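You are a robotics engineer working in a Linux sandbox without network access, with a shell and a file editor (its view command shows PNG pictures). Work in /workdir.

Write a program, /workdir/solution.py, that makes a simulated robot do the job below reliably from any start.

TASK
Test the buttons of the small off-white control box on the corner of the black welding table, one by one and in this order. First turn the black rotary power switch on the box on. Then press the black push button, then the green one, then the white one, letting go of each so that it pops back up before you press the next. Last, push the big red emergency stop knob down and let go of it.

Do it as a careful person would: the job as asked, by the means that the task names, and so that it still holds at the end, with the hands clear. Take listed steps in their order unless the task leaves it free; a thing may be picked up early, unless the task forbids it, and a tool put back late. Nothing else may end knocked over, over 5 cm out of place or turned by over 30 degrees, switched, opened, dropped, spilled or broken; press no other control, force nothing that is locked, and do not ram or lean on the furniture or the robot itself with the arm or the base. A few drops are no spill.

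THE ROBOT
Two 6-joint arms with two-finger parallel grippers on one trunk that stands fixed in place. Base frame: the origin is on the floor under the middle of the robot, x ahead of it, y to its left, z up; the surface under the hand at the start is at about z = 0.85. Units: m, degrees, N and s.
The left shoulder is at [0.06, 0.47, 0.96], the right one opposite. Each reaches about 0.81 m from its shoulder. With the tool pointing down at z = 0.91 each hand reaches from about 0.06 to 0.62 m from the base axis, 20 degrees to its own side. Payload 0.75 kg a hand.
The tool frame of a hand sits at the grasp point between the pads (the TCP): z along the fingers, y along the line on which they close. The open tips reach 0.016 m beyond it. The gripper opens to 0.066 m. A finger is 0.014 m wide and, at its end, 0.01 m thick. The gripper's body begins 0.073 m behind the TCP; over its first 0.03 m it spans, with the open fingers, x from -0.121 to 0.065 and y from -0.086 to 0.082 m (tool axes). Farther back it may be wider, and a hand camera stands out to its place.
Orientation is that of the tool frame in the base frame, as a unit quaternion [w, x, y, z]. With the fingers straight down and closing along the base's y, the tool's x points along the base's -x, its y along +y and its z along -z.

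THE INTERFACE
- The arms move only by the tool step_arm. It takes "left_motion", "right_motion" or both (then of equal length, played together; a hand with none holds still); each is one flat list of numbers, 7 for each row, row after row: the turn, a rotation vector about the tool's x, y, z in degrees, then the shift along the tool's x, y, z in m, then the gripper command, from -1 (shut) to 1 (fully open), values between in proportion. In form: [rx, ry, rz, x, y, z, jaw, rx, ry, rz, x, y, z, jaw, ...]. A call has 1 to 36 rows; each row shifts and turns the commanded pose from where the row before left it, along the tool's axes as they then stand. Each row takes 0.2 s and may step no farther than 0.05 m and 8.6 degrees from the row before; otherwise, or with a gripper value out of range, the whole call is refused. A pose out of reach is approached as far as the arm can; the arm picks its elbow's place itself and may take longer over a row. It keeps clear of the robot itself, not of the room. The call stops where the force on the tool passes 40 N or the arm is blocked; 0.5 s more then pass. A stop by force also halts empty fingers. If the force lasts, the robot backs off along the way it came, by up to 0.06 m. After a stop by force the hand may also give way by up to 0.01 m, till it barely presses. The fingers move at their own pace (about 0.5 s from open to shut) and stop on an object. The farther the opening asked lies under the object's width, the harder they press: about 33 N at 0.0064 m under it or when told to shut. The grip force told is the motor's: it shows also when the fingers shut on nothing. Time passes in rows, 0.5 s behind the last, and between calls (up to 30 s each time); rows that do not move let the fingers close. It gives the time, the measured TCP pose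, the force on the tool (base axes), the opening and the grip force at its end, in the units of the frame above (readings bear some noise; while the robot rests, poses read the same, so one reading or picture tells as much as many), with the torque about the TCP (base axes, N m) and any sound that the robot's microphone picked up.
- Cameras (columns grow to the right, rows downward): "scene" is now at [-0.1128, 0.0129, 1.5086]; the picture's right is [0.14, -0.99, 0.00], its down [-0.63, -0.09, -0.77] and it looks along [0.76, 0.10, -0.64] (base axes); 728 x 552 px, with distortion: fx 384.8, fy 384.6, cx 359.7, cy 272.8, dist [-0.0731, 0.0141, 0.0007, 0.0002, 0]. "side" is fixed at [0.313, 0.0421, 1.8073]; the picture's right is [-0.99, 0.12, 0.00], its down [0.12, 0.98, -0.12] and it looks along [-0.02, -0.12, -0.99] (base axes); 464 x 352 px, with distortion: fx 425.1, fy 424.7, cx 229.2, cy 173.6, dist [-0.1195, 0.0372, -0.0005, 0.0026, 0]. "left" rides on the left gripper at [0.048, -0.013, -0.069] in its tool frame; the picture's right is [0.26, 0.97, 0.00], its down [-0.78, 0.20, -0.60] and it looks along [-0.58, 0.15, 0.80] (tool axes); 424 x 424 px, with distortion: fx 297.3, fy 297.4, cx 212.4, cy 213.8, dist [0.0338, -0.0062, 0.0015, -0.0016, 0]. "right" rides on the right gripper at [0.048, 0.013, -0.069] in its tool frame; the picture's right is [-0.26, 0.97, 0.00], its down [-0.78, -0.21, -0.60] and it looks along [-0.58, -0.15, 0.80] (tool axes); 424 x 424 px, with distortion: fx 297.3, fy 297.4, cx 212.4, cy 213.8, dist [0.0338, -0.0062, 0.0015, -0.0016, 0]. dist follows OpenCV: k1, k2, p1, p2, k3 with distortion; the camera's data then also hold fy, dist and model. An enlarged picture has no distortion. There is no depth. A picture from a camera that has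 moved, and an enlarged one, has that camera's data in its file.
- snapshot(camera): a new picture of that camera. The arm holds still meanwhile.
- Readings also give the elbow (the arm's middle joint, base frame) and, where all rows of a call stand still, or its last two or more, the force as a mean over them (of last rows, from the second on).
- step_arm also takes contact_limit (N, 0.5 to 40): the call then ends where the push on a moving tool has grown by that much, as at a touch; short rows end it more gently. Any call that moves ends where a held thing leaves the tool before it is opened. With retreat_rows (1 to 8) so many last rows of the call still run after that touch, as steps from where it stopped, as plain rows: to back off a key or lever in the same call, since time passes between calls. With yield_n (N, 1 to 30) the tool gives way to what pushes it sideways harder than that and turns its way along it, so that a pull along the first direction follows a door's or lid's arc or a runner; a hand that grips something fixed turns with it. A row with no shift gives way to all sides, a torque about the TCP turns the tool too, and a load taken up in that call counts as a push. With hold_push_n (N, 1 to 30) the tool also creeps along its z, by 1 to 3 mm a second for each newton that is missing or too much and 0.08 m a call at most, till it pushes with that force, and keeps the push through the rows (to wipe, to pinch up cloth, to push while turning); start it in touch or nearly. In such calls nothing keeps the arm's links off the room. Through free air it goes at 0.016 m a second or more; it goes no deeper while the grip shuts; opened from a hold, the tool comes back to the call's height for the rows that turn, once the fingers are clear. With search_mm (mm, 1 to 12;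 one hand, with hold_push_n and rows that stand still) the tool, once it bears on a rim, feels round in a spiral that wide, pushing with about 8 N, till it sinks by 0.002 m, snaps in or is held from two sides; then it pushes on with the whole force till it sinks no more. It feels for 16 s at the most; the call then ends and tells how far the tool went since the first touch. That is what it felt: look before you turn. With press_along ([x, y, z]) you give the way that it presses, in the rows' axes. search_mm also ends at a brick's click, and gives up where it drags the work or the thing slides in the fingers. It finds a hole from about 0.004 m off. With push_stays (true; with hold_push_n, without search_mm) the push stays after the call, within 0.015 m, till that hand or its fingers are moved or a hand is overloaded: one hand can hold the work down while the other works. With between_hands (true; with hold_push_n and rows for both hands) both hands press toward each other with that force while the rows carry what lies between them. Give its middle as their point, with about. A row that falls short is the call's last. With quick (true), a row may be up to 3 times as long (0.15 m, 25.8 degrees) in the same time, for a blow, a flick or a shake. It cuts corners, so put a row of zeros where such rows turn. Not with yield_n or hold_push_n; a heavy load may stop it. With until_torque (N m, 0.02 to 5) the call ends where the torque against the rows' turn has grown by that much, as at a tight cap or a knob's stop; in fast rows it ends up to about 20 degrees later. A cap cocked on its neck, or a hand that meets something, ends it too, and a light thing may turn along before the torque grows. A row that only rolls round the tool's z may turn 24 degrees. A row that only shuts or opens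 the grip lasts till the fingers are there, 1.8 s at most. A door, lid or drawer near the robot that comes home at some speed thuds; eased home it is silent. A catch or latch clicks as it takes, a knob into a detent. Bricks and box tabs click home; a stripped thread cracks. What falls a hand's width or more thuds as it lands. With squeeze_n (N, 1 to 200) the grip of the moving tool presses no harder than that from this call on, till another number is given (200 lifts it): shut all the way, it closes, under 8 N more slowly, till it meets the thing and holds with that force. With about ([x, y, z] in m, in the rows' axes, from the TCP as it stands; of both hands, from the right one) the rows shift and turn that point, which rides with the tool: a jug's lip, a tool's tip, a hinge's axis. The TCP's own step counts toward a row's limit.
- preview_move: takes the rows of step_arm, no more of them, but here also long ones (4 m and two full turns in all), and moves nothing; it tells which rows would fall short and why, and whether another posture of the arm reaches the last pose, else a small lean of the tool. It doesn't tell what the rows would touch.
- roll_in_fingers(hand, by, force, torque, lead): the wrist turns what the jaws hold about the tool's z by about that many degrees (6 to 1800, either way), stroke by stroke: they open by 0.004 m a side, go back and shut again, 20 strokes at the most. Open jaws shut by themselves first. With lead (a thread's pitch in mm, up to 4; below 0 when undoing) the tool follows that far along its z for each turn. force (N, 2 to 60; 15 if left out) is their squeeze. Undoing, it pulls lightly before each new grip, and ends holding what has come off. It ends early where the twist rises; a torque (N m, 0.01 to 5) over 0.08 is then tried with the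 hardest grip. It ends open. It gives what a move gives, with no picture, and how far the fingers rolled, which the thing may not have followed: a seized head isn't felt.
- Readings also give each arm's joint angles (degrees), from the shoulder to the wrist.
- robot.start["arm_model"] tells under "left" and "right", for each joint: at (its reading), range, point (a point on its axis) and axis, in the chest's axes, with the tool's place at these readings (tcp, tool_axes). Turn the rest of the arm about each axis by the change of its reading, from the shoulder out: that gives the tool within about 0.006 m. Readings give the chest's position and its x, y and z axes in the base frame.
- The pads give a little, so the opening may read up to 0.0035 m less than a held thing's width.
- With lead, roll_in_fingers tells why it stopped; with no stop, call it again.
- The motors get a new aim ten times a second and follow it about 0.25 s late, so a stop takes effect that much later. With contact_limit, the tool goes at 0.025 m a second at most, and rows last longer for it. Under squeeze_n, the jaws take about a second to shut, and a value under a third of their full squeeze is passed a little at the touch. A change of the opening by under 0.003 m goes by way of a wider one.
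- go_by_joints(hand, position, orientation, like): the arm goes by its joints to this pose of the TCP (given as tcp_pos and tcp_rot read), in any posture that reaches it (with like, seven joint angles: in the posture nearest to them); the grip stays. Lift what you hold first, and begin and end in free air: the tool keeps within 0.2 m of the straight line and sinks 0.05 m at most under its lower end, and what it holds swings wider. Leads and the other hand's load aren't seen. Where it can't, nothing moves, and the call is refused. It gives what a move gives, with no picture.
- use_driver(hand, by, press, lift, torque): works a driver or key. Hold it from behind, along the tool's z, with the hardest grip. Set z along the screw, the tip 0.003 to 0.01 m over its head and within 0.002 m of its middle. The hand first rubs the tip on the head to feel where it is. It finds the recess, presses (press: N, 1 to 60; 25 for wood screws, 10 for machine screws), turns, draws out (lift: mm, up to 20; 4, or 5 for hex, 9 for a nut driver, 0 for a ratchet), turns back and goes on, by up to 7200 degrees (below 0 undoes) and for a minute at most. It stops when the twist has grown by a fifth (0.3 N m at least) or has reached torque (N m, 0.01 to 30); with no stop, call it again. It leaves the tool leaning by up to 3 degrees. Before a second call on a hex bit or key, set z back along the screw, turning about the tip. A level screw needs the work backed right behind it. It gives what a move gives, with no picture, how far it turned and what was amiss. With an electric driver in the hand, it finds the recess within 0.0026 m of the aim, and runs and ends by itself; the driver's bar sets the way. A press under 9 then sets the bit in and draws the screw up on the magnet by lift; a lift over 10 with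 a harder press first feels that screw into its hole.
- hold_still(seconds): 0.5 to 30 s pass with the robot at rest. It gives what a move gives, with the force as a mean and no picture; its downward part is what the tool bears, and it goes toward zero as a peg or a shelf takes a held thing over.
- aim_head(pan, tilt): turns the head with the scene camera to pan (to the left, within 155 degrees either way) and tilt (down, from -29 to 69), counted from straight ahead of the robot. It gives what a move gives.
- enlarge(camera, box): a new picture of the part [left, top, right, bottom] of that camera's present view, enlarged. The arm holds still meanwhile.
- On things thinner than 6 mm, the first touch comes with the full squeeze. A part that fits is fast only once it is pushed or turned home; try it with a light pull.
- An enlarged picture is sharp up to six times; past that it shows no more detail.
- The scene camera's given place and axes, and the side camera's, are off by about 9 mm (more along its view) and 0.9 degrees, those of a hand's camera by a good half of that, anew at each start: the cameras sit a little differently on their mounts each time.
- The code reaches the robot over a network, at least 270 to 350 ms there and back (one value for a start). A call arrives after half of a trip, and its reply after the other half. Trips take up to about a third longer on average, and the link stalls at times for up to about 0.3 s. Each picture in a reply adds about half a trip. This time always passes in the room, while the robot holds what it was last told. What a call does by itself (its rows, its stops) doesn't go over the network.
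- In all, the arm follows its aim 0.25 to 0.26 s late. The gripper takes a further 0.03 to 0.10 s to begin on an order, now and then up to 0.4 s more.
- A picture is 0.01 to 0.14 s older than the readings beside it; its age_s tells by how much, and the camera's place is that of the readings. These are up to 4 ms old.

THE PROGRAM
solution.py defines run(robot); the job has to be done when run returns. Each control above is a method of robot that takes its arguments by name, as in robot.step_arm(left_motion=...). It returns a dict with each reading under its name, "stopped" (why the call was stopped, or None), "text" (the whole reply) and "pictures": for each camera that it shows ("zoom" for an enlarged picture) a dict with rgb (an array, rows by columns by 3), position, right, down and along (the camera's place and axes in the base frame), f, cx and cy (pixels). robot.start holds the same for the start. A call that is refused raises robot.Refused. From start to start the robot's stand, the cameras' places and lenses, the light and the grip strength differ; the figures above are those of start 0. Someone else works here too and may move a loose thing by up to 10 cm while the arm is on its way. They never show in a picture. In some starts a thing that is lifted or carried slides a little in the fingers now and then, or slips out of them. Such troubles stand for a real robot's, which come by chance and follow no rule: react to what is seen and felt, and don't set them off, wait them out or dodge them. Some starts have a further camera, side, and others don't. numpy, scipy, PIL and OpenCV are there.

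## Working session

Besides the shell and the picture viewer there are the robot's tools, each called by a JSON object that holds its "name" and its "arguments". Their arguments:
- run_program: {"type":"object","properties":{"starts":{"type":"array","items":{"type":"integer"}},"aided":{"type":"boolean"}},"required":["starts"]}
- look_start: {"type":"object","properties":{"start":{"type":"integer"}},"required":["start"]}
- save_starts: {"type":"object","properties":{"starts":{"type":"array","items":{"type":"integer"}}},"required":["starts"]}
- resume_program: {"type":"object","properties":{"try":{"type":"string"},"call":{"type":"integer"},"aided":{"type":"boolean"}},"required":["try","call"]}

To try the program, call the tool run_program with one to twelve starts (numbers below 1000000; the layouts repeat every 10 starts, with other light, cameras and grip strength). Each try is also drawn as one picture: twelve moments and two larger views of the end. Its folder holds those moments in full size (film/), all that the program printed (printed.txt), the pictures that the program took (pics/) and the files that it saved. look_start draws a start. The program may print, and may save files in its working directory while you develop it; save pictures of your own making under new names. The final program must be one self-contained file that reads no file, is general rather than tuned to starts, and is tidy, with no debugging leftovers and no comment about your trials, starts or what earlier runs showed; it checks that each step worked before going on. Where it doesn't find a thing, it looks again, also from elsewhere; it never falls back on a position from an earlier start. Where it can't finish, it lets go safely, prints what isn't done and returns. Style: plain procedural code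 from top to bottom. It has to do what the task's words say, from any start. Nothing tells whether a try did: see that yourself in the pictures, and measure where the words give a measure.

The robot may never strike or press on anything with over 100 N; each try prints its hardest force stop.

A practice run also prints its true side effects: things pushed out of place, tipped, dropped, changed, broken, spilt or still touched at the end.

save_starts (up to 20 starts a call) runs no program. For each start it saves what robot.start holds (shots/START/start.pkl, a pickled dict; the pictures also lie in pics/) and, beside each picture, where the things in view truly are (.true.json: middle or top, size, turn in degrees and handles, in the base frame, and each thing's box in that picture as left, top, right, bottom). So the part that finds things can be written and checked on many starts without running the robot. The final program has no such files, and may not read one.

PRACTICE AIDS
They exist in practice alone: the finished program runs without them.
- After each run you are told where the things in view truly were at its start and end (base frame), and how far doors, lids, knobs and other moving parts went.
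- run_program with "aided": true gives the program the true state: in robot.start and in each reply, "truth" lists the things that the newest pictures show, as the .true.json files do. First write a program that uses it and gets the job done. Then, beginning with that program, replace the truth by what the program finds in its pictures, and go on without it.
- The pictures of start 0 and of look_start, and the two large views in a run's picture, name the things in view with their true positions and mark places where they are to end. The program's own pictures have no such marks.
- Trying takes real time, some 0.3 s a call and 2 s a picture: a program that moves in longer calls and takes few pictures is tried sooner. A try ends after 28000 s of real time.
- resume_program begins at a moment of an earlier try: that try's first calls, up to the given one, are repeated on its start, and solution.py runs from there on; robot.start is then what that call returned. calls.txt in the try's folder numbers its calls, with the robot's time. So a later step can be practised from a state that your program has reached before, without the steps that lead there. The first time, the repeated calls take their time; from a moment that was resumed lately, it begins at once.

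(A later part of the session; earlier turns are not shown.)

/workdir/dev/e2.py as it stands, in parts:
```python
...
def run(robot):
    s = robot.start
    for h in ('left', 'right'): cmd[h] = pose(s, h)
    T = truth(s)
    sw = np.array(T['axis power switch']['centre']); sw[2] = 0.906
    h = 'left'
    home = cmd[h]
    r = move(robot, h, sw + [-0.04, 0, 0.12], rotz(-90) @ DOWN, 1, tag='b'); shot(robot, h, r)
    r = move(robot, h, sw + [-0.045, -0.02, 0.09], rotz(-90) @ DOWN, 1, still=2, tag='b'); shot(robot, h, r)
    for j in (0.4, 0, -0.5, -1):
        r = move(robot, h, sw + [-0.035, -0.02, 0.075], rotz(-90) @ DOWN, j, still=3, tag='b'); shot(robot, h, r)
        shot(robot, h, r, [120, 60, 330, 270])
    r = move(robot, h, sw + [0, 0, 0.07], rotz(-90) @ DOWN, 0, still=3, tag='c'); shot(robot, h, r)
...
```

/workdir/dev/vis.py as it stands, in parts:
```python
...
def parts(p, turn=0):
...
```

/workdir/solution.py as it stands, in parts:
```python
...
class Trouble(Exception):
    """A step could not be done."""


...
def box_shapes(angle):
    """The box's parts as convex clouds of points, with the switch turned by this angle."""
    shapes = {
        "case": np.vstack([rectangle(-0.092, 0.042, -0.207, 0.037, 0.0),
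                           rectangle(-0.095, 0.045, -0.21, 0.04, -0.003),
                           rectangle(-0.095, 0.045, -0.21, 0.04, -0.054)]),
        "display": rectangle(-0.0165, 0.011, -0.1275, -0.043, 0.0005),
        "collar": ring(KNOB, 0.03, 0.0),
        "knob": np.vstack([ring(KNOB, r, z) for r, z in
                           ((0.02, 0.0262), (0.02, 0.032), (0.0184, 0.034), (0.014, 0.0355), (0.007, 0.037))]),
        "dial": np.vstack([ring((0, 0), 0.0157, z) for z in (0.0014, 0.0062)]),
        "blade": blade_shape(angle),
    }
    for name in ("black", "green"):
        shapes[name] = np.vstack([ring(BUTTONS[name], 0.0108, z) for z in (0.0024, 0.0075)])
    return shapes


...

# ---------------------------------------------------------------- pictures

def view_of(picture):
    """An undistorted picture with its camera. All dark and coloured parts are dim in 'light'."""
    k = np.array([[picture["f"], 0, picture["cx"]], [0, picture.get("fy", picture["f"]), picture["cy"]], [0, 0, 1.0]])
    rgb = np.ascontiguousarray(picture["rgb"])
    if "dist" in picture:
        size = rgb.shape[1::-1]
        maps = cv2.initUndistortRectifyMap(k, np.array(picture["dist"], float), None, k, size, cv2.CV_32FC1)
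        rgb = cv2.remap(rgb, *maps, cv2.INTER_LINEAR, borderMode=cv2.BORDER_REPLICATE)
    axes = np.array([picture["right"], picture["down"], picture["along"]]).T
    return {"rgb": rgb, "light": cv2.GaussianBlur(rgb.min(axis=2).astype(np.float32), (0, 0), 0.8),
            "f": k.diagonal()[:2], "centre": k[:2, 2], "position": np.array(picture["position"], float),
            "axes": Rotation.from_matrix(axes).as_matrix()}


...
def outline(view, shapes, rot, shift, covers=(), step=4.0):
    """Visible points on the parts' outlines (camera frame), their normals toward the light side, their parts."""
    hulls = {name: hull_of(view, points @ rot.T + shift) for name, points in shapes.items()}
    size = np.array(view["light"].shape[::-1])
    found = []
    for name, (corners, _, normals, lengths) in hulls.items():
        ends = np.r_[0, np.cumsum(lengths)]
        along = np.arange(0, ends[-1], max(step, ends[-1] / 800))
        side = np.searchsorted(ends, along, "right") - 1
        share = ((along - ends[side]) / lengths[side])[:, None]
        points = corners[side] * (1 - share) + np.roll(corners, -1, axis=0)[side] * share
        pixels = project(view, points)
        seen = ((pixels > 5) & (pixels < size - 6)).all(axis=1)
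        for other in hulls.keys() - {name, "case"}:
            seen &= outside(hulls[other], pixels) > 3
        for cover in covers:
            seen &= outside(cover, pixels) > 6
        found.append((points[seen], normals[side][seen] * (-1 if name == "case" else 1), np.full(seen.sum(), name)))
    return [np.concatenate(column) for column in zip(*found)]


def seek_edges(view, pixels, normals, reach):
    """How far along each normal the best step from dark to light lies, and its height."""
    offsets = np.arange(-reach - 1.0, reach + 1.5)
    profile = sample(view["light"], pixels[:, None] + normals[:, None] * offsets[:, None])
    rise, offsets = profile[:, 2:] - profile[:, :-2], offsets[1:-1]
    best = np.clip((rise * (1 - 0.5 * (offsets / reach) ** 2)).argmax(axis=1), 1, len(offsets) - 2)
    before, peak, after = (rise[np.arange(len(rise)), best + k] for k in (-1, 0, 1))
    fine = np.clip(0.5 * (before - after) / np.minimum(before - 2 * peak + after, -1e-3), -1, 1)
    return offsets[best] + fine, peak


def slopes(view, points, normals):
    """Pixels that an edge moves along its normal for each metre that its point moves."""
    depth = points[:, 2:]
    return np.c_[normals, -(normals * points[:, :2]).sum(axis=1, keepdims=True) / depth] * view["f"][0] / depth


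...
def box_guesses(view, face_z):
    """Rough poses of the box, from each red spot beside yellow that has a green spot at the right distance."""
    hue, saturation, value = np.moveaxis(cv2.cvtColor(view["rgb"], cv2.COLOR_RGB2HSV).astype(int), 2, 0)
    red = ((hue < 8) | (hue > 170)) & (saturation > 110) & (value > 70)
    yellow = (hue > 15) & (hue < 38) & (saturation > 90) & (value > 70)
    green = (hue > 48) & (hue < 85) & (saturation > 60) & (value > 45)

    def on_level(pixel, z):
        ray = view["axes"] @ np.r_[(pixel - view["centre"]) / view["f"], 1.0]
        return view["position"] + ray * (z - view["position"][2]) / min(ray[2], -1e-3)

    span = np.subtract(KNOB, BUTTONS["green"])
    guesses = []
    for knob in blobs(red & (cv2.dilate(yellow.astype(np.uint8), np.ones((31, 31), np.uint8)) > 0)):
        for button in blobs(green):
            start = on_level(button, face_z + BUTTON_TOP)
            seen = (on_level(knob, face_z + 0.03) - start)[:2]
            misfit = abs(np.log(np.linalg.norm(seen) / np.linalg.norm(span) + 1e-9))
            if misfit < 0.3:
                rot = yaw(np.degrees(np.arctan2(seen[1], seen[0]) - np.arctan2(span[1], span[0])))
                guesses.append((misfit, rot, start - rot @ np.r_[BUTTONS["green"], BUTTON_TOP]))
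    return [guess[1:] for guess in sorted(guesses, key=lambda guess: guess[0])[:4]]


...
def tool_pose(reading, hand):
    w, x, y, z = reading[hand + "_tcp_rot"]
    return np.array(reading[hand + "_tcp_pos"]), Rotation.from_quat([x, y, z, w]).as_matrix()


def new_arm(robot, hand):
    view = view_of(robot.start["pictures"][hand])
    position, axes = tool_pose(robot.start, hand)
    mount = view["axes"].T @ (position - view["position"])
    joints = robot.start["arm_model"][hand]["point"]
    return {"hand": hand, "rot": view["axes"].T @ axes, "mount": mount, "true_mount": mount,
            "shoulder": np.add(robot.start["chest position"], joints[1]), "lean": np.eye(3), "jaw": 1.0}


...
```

View /workdir/pics/a.png

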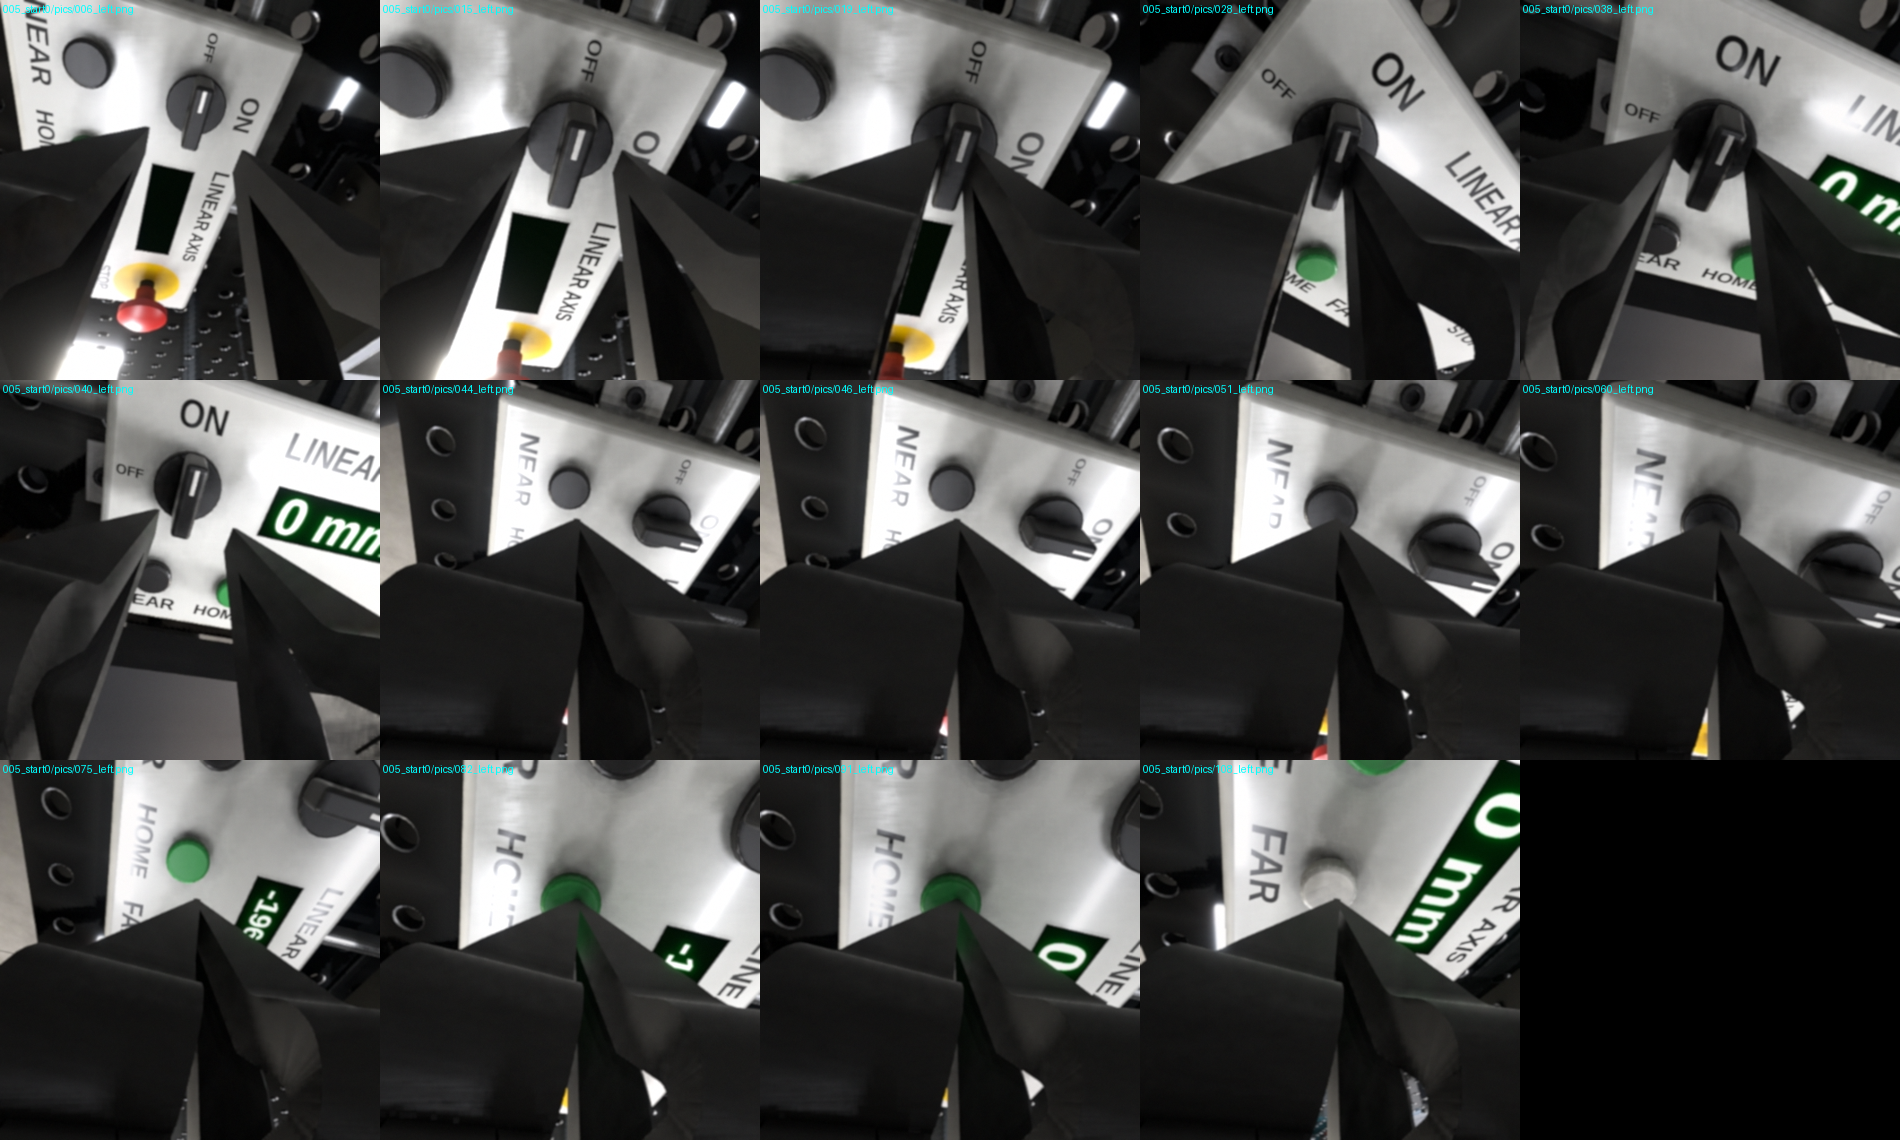

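```bash
cd /workdir; cat > dev/main.py <<'EOF'
"""Tests the control box: power switch on, black, green and white button, emergency stop.

The head camera finds the box. The working hand's camera then measures where its own
fingertips are and, above each control, where the box lies, by fitting an outline model.
"""
import cv2
import numpy as np
from scipy.ndimage import map_coordinates
from scipy.spatial.transform import Rotation

# The box's frame has its origin where the switch's axis meets the face, x toward
# the ON mark, y toward the OFF mark and z up. Lengths are in m, angles in degrees.
BUTTONS = {"black": (-0.055, 0.007), "green": (-0.055, -0.043), "white": (-0.055, -0.093)}
BUTTON_TOP, BUTTON_TRAVEL = 0.008, 0.004
KNOB, KNOB_TOP, KNOB_TRAVEL = (0.0, -0.172), 0.038, 0.007
BLADE_TOP, BLADE_GRIP = 0.025, 0.012
FACE_MIDDLE = np.array([-0.025, -0.085, 0.0])
ROUGH_FACE_Z = 0.85 + 0.056

TIP = np.array([0.0, 0.0, 0.016])
WRIST_TO_TIP, WRIST_REACH = 0.216, 0.597
DOWN = np.diag([-1.0, 1.0, -1.0])
SIDE = {"left": 1.0, "right": -1.0}
HALF_OPEN, SHUT = 0.0, -1.0
HOVER = 0.05


class Trouble(Exception):
    """A step could not be done."""


# ---------------------------------------------------------------- shapes

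def turn(vector):
    return Rotation.from_rotvec(vector).as_matrix()


def yaw(degrees):
    return turn([0.0, 0.0, np.radians(degrees)])


def ring(centre, radius, z):
    a = np.linspace(0, 2 * np.pi, 24, endpoint=False)
    return np.c_[centre[0] + radius * np.cos(a), centre[1] + radius * np.sin(a), np.full(24, z)]


def rectangle(x0, x1, y0, y1, z):
    return np.array([[x, y, z] for x in np.linspace(x0, x1, 7) for y in np.linspace(y0, y1, 7)])


def box_shapes(angle):
    """The box's parts as convex clouds of points, with the switch turned by this angle."""
    shapes = {
        "case": np.vstack([rectangle(-0.092, 0.042, -0.207, 0.037, 0.0),
                           rectangle(-0.095, 0.045, -0.21, 0.04, -0.003),
                           rectangle(-0.095, 0.045, -0.21, 0.04, -0.054)]),
        "display": rectangle(-0.0165, 0.011, -0.1275, -0.043, 0.0005),
        "collar": ring(KNOB, 0.03, 0.0),
        "knob": np.vstack([ring(KNOB, radius, z) for radius, z in
                           ((0.02, 0.0262), (0.02, 0.032), (0.0184, 0.034), (0.014, 0.0355), (0.007, 0.037))]),
        "dial": np.vstack([ring((0, 0), 0.0157, z) for z in (0.0014, 0.0062)]),
        "blade": np.vstack([rectangle(-0.0038, 0.0038, -0.0155, 0.0155, z)
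                            for z in (0.006, BLADE_TOP)]) @ yaw(-angle).T,
    }
    for name in ("black", "green"):
        shapes[name] = np.vstack([ring(BUTTONS[name], 0.0108, z) for z in (0.0024, 0.0075)])
    return shapes


def finger_shapes(width, whole=False):
    """The two fingertips, or generous hulls of the whole fingers, in the tool's frame."""
    points = [[x, y, 0.016] for x in (-0.005, 0.005) for y in (-0.0003, 0.001)]
    points += [[0.0109, 0.0023, -0.01], [-0.0142, 0.0023, -0.01], [0.0109, 0.0113, -0.01], [-0.0109, 0.0113, -0.01]]
    if whole:
        points += [[x, y, z] for x, z in ((0.014, -0.02), (-0.02, -0.02), (0.02, -0.05), (-0.03, -0.05))
                   for y in (0.0, 0.03)]
    points = np.array(points) + [0, width / 2, 0]
    return {"one": points, "other": points * [1, -1, 1]}


# ---------------------------------------------------------------- pictures

def view_of(picture):
    """An undistorted picture with its camera. In 'light', black and coloured parts are dark alike."""
    k = np.array([[picture["f"], 0, picture["cx"]], [0, picture.get("fy", picture["f"]), picture["cy"]], [0, 0, 1.0]])
    rgb = np.ascontiguousarray(picture["rgb"])
    if "dist" in picture:
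        size = rgb.shape[1::-1]
        maps = cv2.initUndistortRectifyMap(k, np.array(picture["dist"], float), None, k, size, cv2.CV_32FC1)
        rgb = cv2.remap(rgb, *maps, cv2.INTER_LINEAR, borderMode=cv2.BORDER_REPLICATE)
    axes = np.array([picture["right"], picture["down"], picture["along"]]).T
    return {"rgb": rgb, "light": cv2.GaussianBlur(rgb.min(axis=2).astype(np.float32), (0, 0), 0.8),
            "f": k.diagonal()[:2], "centre": k[:2, 2], "position": np.array(picture["position"], float),
            "axes": Rotation.from_matrix(axes).as_matrix()}


def project(view, points):
    return points[..., :2] / np.maximum(points[..., 2:], 0.01) * view["f"] + view["centre"]


def sample(view, pixels):
    return map_coordinates(view["light"], [pixels[..., 1], pixels[..., 0]], order=1, mode="nearest")


def hulls_of(view, shapes, rot, shift):
    """Each part's outline: its corners (camera frame), their pixels, and its sides' normals and lengths."""
    hulls = {}
    for name, points in shapes.items():
        points = points @ rot.T + shift
        points = points[points[:, 2] > 0.015]
        if len(points) < 4:
            continue
        pixels = project(view, points)
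        order = cv2.convexHull(pixels.astype(np.float32), returnPoints=False)[:, 0]
        sides = np.roll(pixels[order], -1, axis=0) - pixels[order]
        lengths = np.maximum(np.linalg.norm(sides, axis=1), 1e-6)
        hulls[name] = (points[order], pixels[order], np.c_[sides[:, 1], -sides[:, 0]] / lengths[:, None], lengths)
    return hulls


def outside(hull, pixels):
    """How far outside of an outline each pixel lies."""
    return ((pixels[:, None] - hull[1]) * hull[2]).sum(axis=2).max(axis=1)


def outline(view, shapes, rot, shift, covers=(), spacing=4.0):
    """Visible points on the parts' outlines (camera frame), their normals toward the light side, their parts."""
    hulls = hulls_of(view, shapes, rot, shift)
    size = np.array(view["light"].shape[::-1])
    found = [(np.zeros((0, 3)), np.zeros((0, 2)), np.zeros(0, str))]
    for name, (corners, _, normals, lengths) in hulls.items():
        ends = np.r_[0, np.cumsum(lengths)]
        along = np.linspace(0, ends[-1], int(ends[-1] / spacing) + 1, endpoint=False)
        side = np.searchsorted(ends, along, "right") - 1
        share = ((along - ends[side]) / lengths[side])[:, None]
        points = corners[side] * (1 - share) + np.roll(corners, -1, axis=0)[side] * share
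        pixels = project(view, points)
        seen = ((pixels > 5) & (pixels < size - 6)).all(axis=1)
        if name == "case":
            # Its lower edges lie in shadow; and it is the one part that is lighter than what is around it.
            seen &= (points - shift) @ rot[:, 2] > -0.006
            normals = -normals
        for other in hulls.keys() - {name, "case"}:
            seen &= outside(hulls[other], pixels) > 3
        for cover in covers:
            seen &= outside(cover, pixels) > 6
        found.append((points[seen], normals[side][seen], np.full(seen.sum(), name)))
    return [np.concatenate(column) for column in zip(*found)]


def seek_edges(view, pixels, normals, reach):
    """How far along each normal the best step from dark to light lies, and its height."""
    offsets = np.arange(-reach - 1.0, reach + 1.5)
    profile = sample(view, pixels[:, None] + normals[:, None] * offsets[:, None])
    rise, offsets = profile[:, 2:] - profile[:, :-2], offsets[1:-1]
    best = np.clip((rise * (1 - 0.5 * (offsets / reach) ** 2)).argmax(axis=1), 1, len(offsets) - 2)
    before, peak, after = (rise[np.arange(len(rise)), best + k] for k in (-1, 0, 1))
    fine = np.clip(0.5 * (before - after) / np.minimum(before - 2 * peak + after, -1e-3), -1, 1)
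    return offsets[best] + fine, peak


def slopes(view, points, normals):
    """Pixels that an edge moves along its normal for each metre that its point moves."""
    depth = points[:, 2:]
    return np.c_[normals, -(normals * points[:, :2]).sum(axis=1, keepdims=True) / depth] * view["f"][0] / depth


def contrast(view, pixels, normals, gap):
    step = sample(view, pixels + gap * normals) - sample(view, pixels - gap * normals)
    return np.clip(step, -80, 80).sum(axis=-1)


def fit_box(view, shapes, rot, shift, pivot, covers, spread, reaches):
    """Moves the model onto the picture's edges, by about spread (degrees, m) at most.

    Gives its pose in the camera's frame and the share of its edges that the picture bears out.
    """
    prior = np.repeat([np.radians(spread[0]), spread[1]], 3) ** -2.0
    moved = np.zeros(6)
    for reach in reaches:
        points, normals, names = outline(view, shapes, rot, shift, covers)
        if len(points) < 40:
            return rot, shift, 0.0
        miss, rise = seek_edges(view, project(view, points), normals, reach)
        slope = slopes(view, points, normals)
        jacobian = np.c_[np.cross(points - pivot, slope), slope]
        trust = np.clip(rise / 25, 0, 1) * np.where(names == "case", 0.5, 1.0) / (2.0 * reach)
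        change = np.zeros(6)
        for scale in (1.0, 0.5, 0.3, 0.3):
            weights = trust / (1 + ((miss - jacobian @ change) / (scale * reach)) ** 2)
            change = np.linalg.solve(jacobian.T @ (jacobian * weights[:, None]) + np.diag(prior),
                                     jacobian.T @ (weights * miss) - prior * moved)
        moved += change
        rot, shift = turn(change[:3]) @ rot, turn(change[:3]) @ (shift - pivot) + pivot + change[3:]
    agree = (abs(miss - jacobian @ change) < 1.5) & (rise > 10)
    enough_parts = sum(agree[names == name].sum() >= 8 for name in shapes) >= 3
    return rot, shift, float(agree.mean() * enough_parts)


def match_box(view, shapes, rot, shift, pivot, covers, spread):
    """Fits the box from its expected pose and, failing that, from the likeliest shifts across the picture."""
    best = fit_box(view, shapes, rot, shift, pivot, covers, spread, (16, 12, 8, 5, 3, 3))
    points, normals, _ = outline(view, shapes, rot, shift, covers, spacing=8.0)
    steps = np.linspace(-2 * spread[1], 2 * spread[1], 33)
    shifts = np.array([[x, y, 0.0] for x in steps for y in steps])
    scores = contrast(view, project(view, points + shifts[:, None]), normals, 7)
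    for _ in range(6):
        if best[2] > 0.85:
            break
        pick = shifts[scores.argmax()]
        scores[np.linalg.norm(shifts - pick, axis=1) < 0.4 * spread[1]] = -np.inf
        trial = fit_box(view, shapes, rot, shift + pick, pivot, covers, spread, (24, 16, 12, 8, 5, 3, 3))
        if trial[2] > best[2] + 0.05:
            best = trial
    return best


def finger_edges(view, width, rot, shift):
    points, normals, names = outline(view, finger_shapes(width), rot, shift, spacing=3.0)
    near_tip = (points - shift) @ rot[:, 2] > -0.008
    return points[near_tip], normals[near_tip], names[near_tip]


def fit_fingers(view, width, rot, shift):
    """Where the tool truly sits before its camera, and the share of the fingertips' edges that bear it out."""
    steps = np.arange(-0.016, 0.0161, 0.001)
    shifts = np.array([[x, y, z] for x in steps for y in steps for z in steps[::4]])
    points, normals, _ = finger_edges(view, width, rot, shift)
    shift = shift + shifts[contrast(view, project(view, points[::2] + shifts[:, None]), normals[::2], 4).argmax()]
    for reach in (8, 6, 4, 3, 3):
        points, normals, names = finger_edges(view, width, rot, shift)
        miss, rise = seek_edges(view, project(view, points), normals, reach)
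        slope = slopes(view, points, normals)
        weights = np.clip((rise - 15) / 25, 0, 1) / (1 + (miss / (0.4 * reach)) ** 2)
        shift = shift + np.linalg.solve(slope.T @ (slope * weights[:, None]) + 1e5 * np.eye(3),
                                        slope.T @ (weights * miss))
    agree = (abs(miss) < 1.5) & (rise > 20)
    return shift, min(agree[names == name].mean() for name in ("one", "other"))


def blade_angle(view, rot, shift):
    """How far the white mark on the switch is turned from OFF toward ON; None if it can't be made out."""
    angles = np.arange(-15.0, 105.1)
    mark = np.array([[0.0, y, BLADE_TOP] for y in np.linspace(0.0065, 0.0135, 6)])
    scores = []
    for angle in angles:
        left, middle, right = (sample(view, project(view, (mark + [x, 0, 0]) @ (rot @ yaw(-angle)).T + shift))
                               for x in (-0.0026, 0.0, 0.0026))
        scores.append(np.mean(middle - np.maximum(left, right)))
    return float(angles[np.argmax(scores)]) if max(scores) > 25 else None


def blobs(mask):
    count, _, stats, centres = cv2.connectedComponentsWithStats(mask.astype(np.uint8))
    return [centres[i] for i in sorted(range(1, count), key=lambda i: -stats[i, 4]) if stats[i, 4] >= 6][:25]


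def box_guesses(view):
    """Rough poses of the box, from each red spot beside yellow that has a green spot at the right distance."""
    hue, saturation, value = np.moveaxis(cv2.cvtColor(view["rgb"], cv2.COLOR_RGB2HSV), 2, 0)
    red = ((hue < 8) | (hue > 170)) & (saturation > 110) & (value > 70)
    yellow = (hue > 15) & (hue < 38) & (saturation > 90) & (value > 70)
    green = (hue > 48) & (hue < 85) & (saturation > 60) & (value > 45)

    def on_level(pixel, z):
        ray = view["axes"] @ np.r_[(pixel - view["centre"]) / view["f"], 1.0]
        return view["position"] + ray * (z - view["position"][2]) / min(ray[2], -1e-3)

    span = np.subtract(KNOB, BUTTONS["green"])
    guesses = []
    for knob in blobs(red & (cv2.dilate(yellow.astype(np.uint8), np.ones((31, 31), np.uint8)) > 0)):
        for button in blobs(green):
            start = on_level(button, ROUGH_FACE_Z + BUTTON_TOP)
            seen = (on_level(knob, ROUGH_FACE_Z + KNOB_TOP - 0.006) - start)[:2]
            misfit = abs(np.linalg.norm(seen) / np.linalg.norm(span) - 1)
            if misfit < 0.3:
                rot = yaw(np.degrees(np.arctan2(seen[1], seen[0]) - np.arctan2(span[1], span[0])))
                guesses.append((misfit, rot, start - rot @ np.r_[BUTTONS["green"], BUTTON_TOP]))
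    return [guess[1:] for guess in sorted(guesses, key=lambda guess: guess[0])[:4]]


# ---------------------------------------------------------------- moving

def tool_pose(reading, hand):
    w, x, y, z = reading[hand + "_tcp_rot"]
    return np.array(reading[hand + "_tcp_pos"]), Rotation.from_quat([x, y, z, w]).as_matrix()


def new_arm(start, hand):
    """'rot' and 'mount' place the tool in its camera's frame; 'lean' turns the read axes into the true ones."""
    view = view_of(start["pictures"][hand])
    position, axes = tool_pose(start, hand)
    mount = view["axes"].T @ (position - view["position"])
    return {"hand": hand, "rot": view["axes"].T @ axes, "mount": mount, "true_mount": mount, "lean": np.eye(3),
            "shoulder": np.add(start["chest position"], start["arm_model"][hand]["point"][1]),
            "heading": -90 * SIDE[hand], "jaw": HALF_OPEN}


def tip_place(job, arm):
    """The fingertips' middle in the box's frame, by the last reading."""
    position, axes = tool_pose(job["reading"], arm["hand"])
    return job["rot"].T @ (position + axes @ TIP - job["origin"])


def step(job, arm, shift=(0, 0, 0), spin=(0, 0, 0), pace=0.02, rest=0):
    """Shifts the tool (base axes) and turns it (tool axes, radians) in one call; tells whether that ran through."""
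    axes = tool_pose(job["reading"], arm["hand"])[1]
    shift, spin = np.array(shift, float), np.array(spin, float)
    count = int(np.clip(np.ceil(max(np.linalg.norm(shift) / pace, np.degrees(np.linalg.norm(spin)) / 7)), 1, 32))
    rows = [[*np.degrees(spin) / count, *(axes @ turn(spin * k / count)).T @ shift / count, arm["jaw"]]
            for k in range(count)]
    rows += [[0, 0, 0, 0, 0, 0, arm["jaw"]]] * rest
    job["reading"] = job["robot"].step_arm(**{arm["hand"] + "_motion": np.ravel(rows).tolist()})
    job["clicked"] = job["clicked"] or "click" in str(job["reading"].get("heard"))
    return not job["reading"]["stopped"]


def move_tool(job, arm, goal, goal_axes, pace):
    position, axes = tool_pose(job["reading"], arm["hand"])
    return step(job, arm, goal - position, Rotation.from_matrix(axes.T @ goal_axes).as_rotvec(), pace)


def working_axes(job, arm, tip, heading):
    """Tool axes, as they will read, that point down at a place of the box; tilted as far as the reach needs it."""
    outward = job["origin"] + job["rot"] @ tip - arm["shoulder"]
    hinge = np.array([outward[1], -outward[0], 0.0]) / np.hypot(*outward[:2])
    for tilt in range(41):
        axes = arm["lean"].T @ turn(hinge * np.radians(tilt)) @ job["rot"] @ yaw(heading) @ DOWN
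        if np.linalg.norm(outward - WRIST_TO_TIP * axes[:, 2]) < WRIST_REACH:
            return axes
    raise Trouble("the box is out of reach")


def move_tip(job, arm, tip, axes, pace=0.02):
    return move_tool(job, arm, job["origin"] + job["rot"] @ tip - axes @ TIP, axes, pace)


def hover(job, arm, tip, heading):
    """Takes the fingertips through free air to a place above the box."""
    tip = np.array(tip, float)
    for _ in range(4):
        through = move_tip(job, arm, tip, working_axes(job, arm, tip, heading), pace=0.025)
        miss = tip_place(job, arm) - tip
        if through and np.hypot(*miss[:2]) < 0.015 and abs(miss[2]) < 0.025:
            return
    raise Trouble("the hand does not get above the box")


def rise(job, arm, height, heading):
    """Lifts the fingertips straight up, to about this height over the face."""
    tip = np.r_[tip_place(job, arm)[:2], height]
    for _ in range(5):
        if tip_place(job, arm)[2] > height - 0.012:
            return
        move_tip(job, arm, tip, working_axes(job, arm, tip, heading))
    raise Trouble("the hand does not come up from the box")


def sink(job, arm, spot, height, axes_at):
    """Lowers the fingertips onto a spot's vertical. The joints' friction can double a step, so it goes by halves."""
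    for _ in range(14):
        tip = tip_place(job, arm)
        gap, centred = tip[2] - height, np.hypot(*(tip[:2] - spot)) < 0.003
        if gap < 0.002:
            return centred or np.hypot(*(tip[:2] - spot)) < 0.005
        goal = np.r_[spot, tip[2] - max(0.003, 0.45 * gap)]
        move_tip(job, arm, goal, axes_at(goal), pace=0.01)
    return False


def park(job, arm):
    """Takes a hand that is clear of the box to its own side."""
    goal = arm["shoulder"] + [0.23, -0.06 * SIDE[arm["hand"]], 0.2]
    for _ in range(3):
        if np.linalg.norm(tool_pose(job["reading"], arm["hand"])[0] - goal) < 0.08:
            return
        move_tool(job, arm, goal, yaw(arm["heading"]) @ DOWN, pace=0.035)


# ---------------------------------------------------------------- finding

def box_in_picture(job, picture):
    """Takes the box's pose from a picture of the head or side camera, if it shows there."""
    view = view_of(picture)
    for rot, origin in box_guesses(view):
        rot, shift = view["axes"].T @ rot, view["axes"].T @ (origin - view["position"])
        rot, shift, fit = fit_box(view, box_shapes(job["angle"]), rot, shift, shift + rot @ FACE_MIDDLE,
                                  (), (1.5, 0.02), (8, 6, 4, 3, 3))
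        if fit > 0.6:
            across = view["axes"] @ rot[:, 1]
            job["rot"] = yaw(np.degrees(np.arctan2(-across[0], across[1])))
            job["origin"] = view["position"] + view["axes"] @ shift
            return True
    return False


def find_box(job):
    """Looks for the box with the hands out of the way, turning the head if need be."""
    robot = job["robot"]
    for arm in job["arms"]:
        park(job, arm)
    for camera in ("scene", "side"):
        if camera in robot.start["pictures"] and box_in_picture(job, robot.snapshot(camera=camera)["pictures"][camera]):
            return
    for tilt in (45, 60, 30):
        for pan in (0, 35, -35):
            job["reading"] = robot.aim_head(pan=pan, tilt=tilt)
            if box_in_picture(job, robot.snapshot(camera="scene")["pictures"]["scene"]):
                return
    raise Trouble("the control box is not to be seen")


def hand_view(job, arm):
    return view_of(job["robot"].snapshot(camera=arm["hand"])["pictures"][arm["hand"]])


def locate(job, arm, view, spread):
    """Fits the box in a hand's picture and corrects its place and the hand's lean. Gives the fit, or None."""
    axes = view["axes"] @ arm["rot"]
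    read_tip = view["position"] + view["axes"] @ arm["mount"] + axes @ TIP
    seen_tip = arm["true_mount"] + arm["rot"] @ TIP
    rot = arm["rot"] @ (arm["lean"] @ axes).T @ job["rot"]
    shift = seen_tip - rot @ job["rot"].T @ (read_tip - job["origin"])
    fingers = finger_shapes(job["reading"][arm["hand"] + "_width"], whole=True)
    covers = hulls_of(view, fingers, arm["rot"], arm["true_mount"]).values()
    rot, shift, fit = match_box(view, box_shapes(job["angle"]), rot, shift, seen_tip, covers, spread)
    if fit < 0.65:
        return None
    job["origin"] = read_tip - job["rot"] @ rot.T @ (seen_tip - shift)
    arm["lean"] = job["rot"] @ rot.T @ arm["rot"] @ axes.T
    return rot, shift


def survey(job, arm):
    """Looks at the box from above, and measures the fingertips against its light face. Tells whether both worked."""
    arm["jaw"] = HALF_OPEN
    y = FACE_MIDDLE[1] + 0.07 * SIDE[arm["hand"]]
    backdrop, found = 0.0, False
    for x, dy, z in ((-0.01, 0, 0.12), (-0.045, 0, 0.085), (-0.01, 0, 0.085), (-0.03, 0.02, 0.085), (-0.03, -0.02, 0.1)):
        hover(job, arm, (x, y + dy, z if found else 0.12), arm["heading"])
        view = hand_view(job, arm)
        backdrop = np.maximum(backdrop, view["light"])
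        width = job["reading"][arm["hand"] + "_width"]
        mount, fit = fit_fingers({**view, "light": backdrop}, width, arm["rot"], arm["mount"])
        if fit > 0.7:
            arm["true_mount"] = mount
        located = locate(job, arm, view, (4.0, 0.01 if found else 0.025)) is not None
        if located and found and fit > 0.7:
            return True
        found = found or located
    return False


def take_arm(job, spot):
    """Gives the arm nearest to a spot of the box, ready above the box, with the other one parked."""
    place = job["origin"] + job["rot"] @ np.r_[spot, 0.0]
    arm, other = sorted(job["arms"], key=lambda arm: np.linalg.norm(arm["shoulder"] - place))
    if arm is not job["arm"]:
        park(job, other)
        job["arm"] = arm
        if not survey(job, arm):
            find_box(job)
            if not survey(job, arm):
                raise Trouble("the hand's camera does not make out the box and the fingertips")
    return arm


def look_from_above(job, arm, spot, height, heading):
    """Hovers over a spot, or beside it if the view is poor, and yields each view in which the box is found."""
    arm["jaw"] = HALF_OPEN
    for dx, dy, dz in ((0, 0, 0), (-0.01, 0.015, 0.015), (0.01, -0.015, 0.03), (-0.02, 0.03, 0.05)):
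        hover(job, arm, (spot[0] + dx, spot[1] + dy * SIDE[arm["hand"]], height + dz), heading)
        view = hand_view(job, arm)
        pose = locate(job, arm, view, (2.0, 0.005 + 0.3 * dz))
        if pose:
            yield (view, *pose)
    raise Trouble("the hand's camera does not make out the control")


# ---------------------------------------------------------------- the job

def read_switch(job, arm, heading):
    for view, rot, shift in look_from_above(job, arm, (0, 0), BLADE_TOP + 0.04, heading):
        angle = blade_angle(view, rot, shift)
        if angle is not None:
            return 0.0 if angle < 10 else 90.0 if angle > 80 else angle


def switch_on(job):
    """Grips the switch's blade from above and turns it clockwise, till its mark is seen at ON."""
    arm = take_arm(job, (0, 0))
    heading = arm["heading"]
    job["angle"] = read_switch(job, arm, heading)
    for attempt in range(4):
        if job["angle"] == 90:
            return
        heading = arm["heading"] - job["angle"]
        if attempt:
            read_switch(job, arm, heading)
        if sink(job, arm, np.zeros(2), BLADE_GRIP, lambda tip: working_axes(job, arm, tip, heading)):
            arm["jaw"] = SHUT
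            step(job, arm, rest=3)
            if 0.004 < job["reading"][arm["hand"] + "_width"] < 0.016:
                heading = arm["heading"] - 90
                job["angle"] = 90.0
                for _ in range(4):
                    axes = tool_pose(job["reading"], arm["hand"])[1]
                    goal = working_axes(job, arm, tip_place(job, arm), heading - 1 - 2 * attempt)
                    if step(job, arm, spin=(0, 0, Rotation.from_matrix(axes.T @ goal).as_rotvec()[2])):
                        break
            arm["jaw"] = HALF_OPEN
            step(job, arm, rest=3)
        rise(job, arm, BLADE_TOP + 0.035, heading)
        job["angle"] = read_switch(job, arm, heading)
    if job["angle"] != 90:
        raise Trouble("the switch does not turn to ON")


def push_down(job, arm, spot, top, travel, most):
    """Pushes on a control, at most this far beyond where the soft arm stalls. Tells whether it went all the way."""
    job["clicked"] = False
    beyond = 0.0
    while beyond < most:
        clicked, before = job["clicked"], tip_place(job, arm)[2]
        through = step(job, arm, (0, 0, -0.005))
        beyond += 0.005 - (before - tip_place(job, arm)[2])
        if clicked or not through or tip_place(job, arm)[2] < top - travel - 0.01:
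            break
    tip = tip_place(job, arm)
    at_bottom = beyond >= most and abs(tip[2] - (top - travel)) < 0.002
    return np.hypot(*(tip[:2] - spot)) < 0.011 and (job["clicked"] or at_bottom)


def press(job, spot, top, travel, most):
    """Presses a control down with the shut fingertips till it clicks, and lifts them off it."""
    arm = take_arm(job, spot)
    spot = np.array(spot)
    for _ in range(3):
        next(look_from_above(job, arm, spot, top + HOVER, arm["heading"]))
        axes = working_axes(job, arm, np.r_[spot, top + HOVER], arm["heading"])
        arm["jaw"] = SHUT
        step(job, arm, rest=2)
        pressed = sink(job, arm, spot, top + 0.012, lambda tip: axes) and push_down(job, arm, spot, top, travel, most)
        rise(job, arm, top + HOVER, arm["heading"])
        if pressed:
            return
    raise Trouble("it does not go down")


def withdraw(job):
    """Lets go, lifts the working hand and takes it away from the box."""
    arm = job["arm"]
    if arm is None:
        return
    if tip_place(job, arm)[2] < KNOB_TOP + 0.03:
        if job["reading"][arm["hand"] + "_width"] > 0.003:
            arm["jaw"] = HALF_OPEN
            step(job, arm, rest=3)
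        step(job, arm, (0, 0, 0.08))
    park(job, arm)


def run(robot):
    job = {"robot": robot, "reading": robot.start, "arms": [new_arm(robot.start, hand) for hand in SIDE],
           "arm": None, "angle": 0.0, "clicked": False}
    to_do = ["power switch", *(name + " button" for name in BUTTONS), "emergency stop"]
    try:
        if not box_in_picture(job, robot.start["pictures"]["scene"]):
            find_box(job)
        switch_on(job)
        print("done:", to_do.pop(0))
        for spot in BUTTONS.values():
            press(job, spot, BUTTON_TOP, BUTTON_TRAVEL, most=0.03)
            print("done:", to_do.pop(0))
        press(job, KNOB, KNOB_TOP, KNOB_TRAVEL, most=0.06)
        print("done:", to_do.pop(0))
    except (Trouble, robot.Refused) as trouble:
        print(f"stopped at the {to_do[0]}: {trouble}. Not done: {', '.join(to_do)}")
    try:
        withdraw(job)
    except robot.Refused as refusal:
        print("the hand could not be taken away:", refusal)
EOF
cat > dev/hooks.py <<'EOF'


# ======== development hooks
import pickle
np.set_printoptions(precision=1, suppress=True, linewidth=250)
_LOG, _LINES = [], []
def _p(*a): _LINES.append(' '.join(str(x) for x in a))
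_step, _locate, _fit_fingers, _run, _match, _blade, _press, _bip = step, locate, fit_fingers, run, match_box, blade_angle, press, box_in_picture
def _true(r): return [round(t['now'] * (1 if t['moves'] == 'turns' else 1000), 1) for t in r.get('truth', [])] or ''
def step(job, arm, shift=(0, 0, 0), spin=(0, 0, 0), **k):
    o = _step(job, arm, shift, spin, **k); r = job['reading']; h = arm['hand']
    _p('  step', h[0], r['t'], 'd', 1000 * np.array(shift), np.degrees(spin), '-> tip', 1000 * tip_place(job, arm) if 'rot' in job else '', 'F', r[h + '_contact_force'], round(float(np.linalg.norm(r[h + '_contact_force']))), 'Tz', r[h + '_ft_torque'][2], 'w', r[h + '_width'], r[h + '_gripper_force'], 'elb', r[h + '_joint angles'][3], 'STOP ' + r['stopped'] if r['stopped'] else '', r.get('heard', ''), _true(r))
    return o
def match_box(view, shapes, rot, shift, pivot, covers, spread):
    o = _match(view, shapes, rot, shift, pivot, covers, spread)
    _LOG.append(dict(kind='match', args=(view, shapes, rot, shift, pivot, list(covers), spread), out=o))
    return o
def locate(job, arm, view, spread):
    before = job['origin']
    o = _locate(job, arm, view, spread)
    _p('  look', arm['hand'][0], 'q %.2f' % _LOG[-1]['out'][2], 'tip', 1000 * tip_place(job, arm), 'origin', 1000 * job['origin'], 'change', 1000 * (job['origin'] - before), 'lean', np.degrees(Rotation.from_matrix(arm['lean']).as_rotvec()), '' if o else 'LOOKFAIL')
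    return o
def fit_fingers(view, width, rot, shift):
    o = _fit_fingers(view, width, rot, shift)
    _LOG.append(dict(kind='fingers', args=(view, width, rot, shift), out=o))
    _p('  fingers', 1000 * rot.T @ (o[0] - shift), 'q %.2f' % o[1], width)
    return o
def blade_angle(*a):
    o = _blade(*a); _p('  blade', o); return o
def press(job, *a, **k):
    _p('PRESS', a); return _press(job, *a, **k)
def box_in_picture(job, pic):
    o = _bip(job, pic); _p('scene', o, 1000 * job['origin'] if o else '', np.degrees(np.arctan2(job['rot'][1, 0], job['rot'][0, 0])).round(1) if o else ''); return o
def run(robot):
    try:
        _run(robot)
        if FINAL_LOOK:
            robot.snapshot(camera='scene')
    finally:
        open('trace.txt', 'w').write('\n'.join(_LINES) + '\n')
        for e in _LOG: e['args'][0].pop('rgb', None) if e['kind'] == 'fingers' else None
        pickle.dump(_LOG, open('log.pkl', 'wb'))
FINAL_LOOK = True
EOF
cat dev/main.py dev/hooks.py > solution.py; python3 -c "import solution"
```

```text
(no output)
```

{"name": "run_program", "arguments": {"starts": [0,1], "aided": true}}

```text
start 0: the program crashed; ended at 0 s after 0 calls; force stops 0; side effects: none; picture: runs/006_start0/film.png
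truly, at the start (base frame, m): axis power switch middle [0.44, 0.055, 0.915], turned to 0.0 degrees (shut 0.0, open 90.0); axis near button middle [0.385, 0.062, 0.91], slid to -0.0 (shut 0.0, open 0.004); axis home button middle [0.385, 0.012, 0.91], slid to -0.0 (shut 0.0, open 0.004); axis far button middle [0.385, -0.038, 0.91], slid to -0.0 (shut 0.0, open 0.004); emergency stop knob middle [0.44, -0.117, 0.932], slid to 0.0 (shut 0.0, open 0.007)
truly, at the end (base frame, m): axis power switch middle [0.44, 0.055, 0.915], turned to 0.0 degrees (shut 0.0, open 90.0); axis near button middle [0.385, 0.062, 0.91], slid to -0.0 (shut 0.0, open 0.004); axis home button middle [0.385, 0.012, 0.91], slid to -0.0 (shut 0.0, open 0.004); axis far button middle [0.385, -0.038, 0.91], slid to -0.0 (shut 0.0, open 0.004); emergency stop knob middle [0.44, -0.117, 0.932], slid to 0.0 (shut 0.0, open 0.007)
truly, parts that move: axis power switch turns from 0 (shut) to 90 (open) degrees: 0 at the start, 0 to 0 on the way, 0 at the end; axis near button slides from 0 (shut) to 4 (open) mm: -0 at the start, -0 to -0 on the way, -0 at the end; axis home button slides from 0 (shut) to 4 (open) mm: -0 at the start, -0 to -0 on the way, -0 at the end; axis far button slides from 0 (shut) to 4 (open) mm: -0 at the start, -0 to -0 on the way, -0 at the end; emergency stop knob slides from 0 (shut) to 7 (open) mm: 0 at the start, 0 to 0 on the way, 0 at the end
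Traceback (most recent call last):
  File "solution.py", line 618, in run
    _run(robot)
    ~~~~^^^^^^^
  File "solution.py", line 570, in run
    switch_on(job)
    ~~~~~~~~~^^^^^
  File "solution.py", line 491, in switch_on
    arm = take_arm(job, (0, 0))
  File "solution.py", line 459, in take_arm
    park(job, other)
    ~~~~^^^^^^^^^^^^
  File "solution.py", line 377, in park
    move_tool(job, arm, goal, yaw(arm["heading"]) @ DOWN, pace=0.035)
    ~~~~~~~~~^^^^^^^^^^^^^^^^^^^^^^^^^^^^^^^^^^^^^^^^^^^^^^^^^^^^^^^^
  File "solution.py", line 320, in move_tool
    return step(job, arm, goal - position, Rotation.from_matrix(axes.T @ goal_axes).as_rotvec(), pace)
TypeError: step() takes from 2 to 4 positional arguments but 5 were given

start 1: the program crashed; ended at 0 s after 0 calls; force stops 0; side effects: none; picture: runs/006_start1/film.png
truly, at the start (base frame, m): axis power switch middle [0.49, 0.105, 0.915], turned to 0.0 degrees (shut 0.0, open 90.0); axis near button middle [0.435, 0.112, 0.91], slid to -0.0 (shut 0.0, open 0.004); axis home button middle [0.435, 0.062, 0.91], slid to -0.0 (shut 0.0, open 0.004); axis far button middle [0.435, 0.012, 0.91], slid to -0.0 (shut 0.0, open 0.004); emergency stop knob middle [0.49, -0.066, 0.932], slid to 0.0 (shut 0.0, open 0.007)
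truly, at the end (base frame, m): axis power switch middle [0.49, 0.105, 0.915], turned to 0.0 degrees (shut 0.0, open 90.0); axis near button middle [0.435, 0.112, 0.91], slid to -0.0 (shut 0.0, open 0.004); axis home button middle [0.435, 0.062, 0.91], slid to -0.0 (shut 0.0, open 0.004); axis far button middle [0.435, 0.012, 0.91], slid to -0.0 (shut 0.0, open 0.004); emergency stop knob middle [0.49, -0.066, 0.932], slid to 0.0 (shut 0.0, open 0.007)
truly, parts that move: axis power switch turns from 0 (shut) to 90 (open) degrees: 0 at the start, 0 to 0 on the way, 0 at the end; axis near button slides from 0 (shut) to 4 (open) mm: -0 at the start, -0 to -0 on the way, -0 at the end; axis home button slides from 0 (shut) to 4 (open) mm: -0 at the start, -0 to -0 on the way, -0 at the end; axis far button slides from 0 (shut) to 4 (open) mm: -0 at the start, -0 to -0 on the way, -0 at the end; emergency stop knob slides from 0 (shut) to 7 (open) mm: 0 at the start, 0 to 0 on the way, 0 at the end
Traceback (most recent call last):
  File "solution.py", line 618, in run
    _run(robot)
    ~~~~^^^^^^^
  File "solution.py", line 570, in run
    switch_on(job)
    ~~~~~~~~~^^^^^
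  File "solution.py", line 491, in switch_on
    arm = take_arm(job, (0, 0))
  File "solution.py", line 461, in take_arm
    if not survey(job, arm):
           ~~~~~~^^^^^^^^^^
  File "solution.py", line 440, in survey
    hover(job, arm, (x, y + dy, z if found else 0.12), arm["heading"])
    ~~~~~^^^^^^^^^^^^^^^^^^^^^^^^^^^^^^^^^^^^^^^^^^^^^^^^^^^^^^^^^^^^^
  File "solution.py", line 342, in hover
    through = move_tip(job, arm, tip, working_axes(job, arm, tip, heading), pace=0.025)
  File "solution.py", line 335, in move_tip
    return move_tool(job, arm, job["origin"] + job["rot"] @ tip - axes @ TIP, axes, pace)
  File "solution.py", line 320, in move_tool
    return step(job, arm, goal - position, Rotation.from_matrix(axes.T @ goal_axes).as_rotvec(), pace)
TypeError: step() takes from 2 to 4 positional arguments but 5 were given
```

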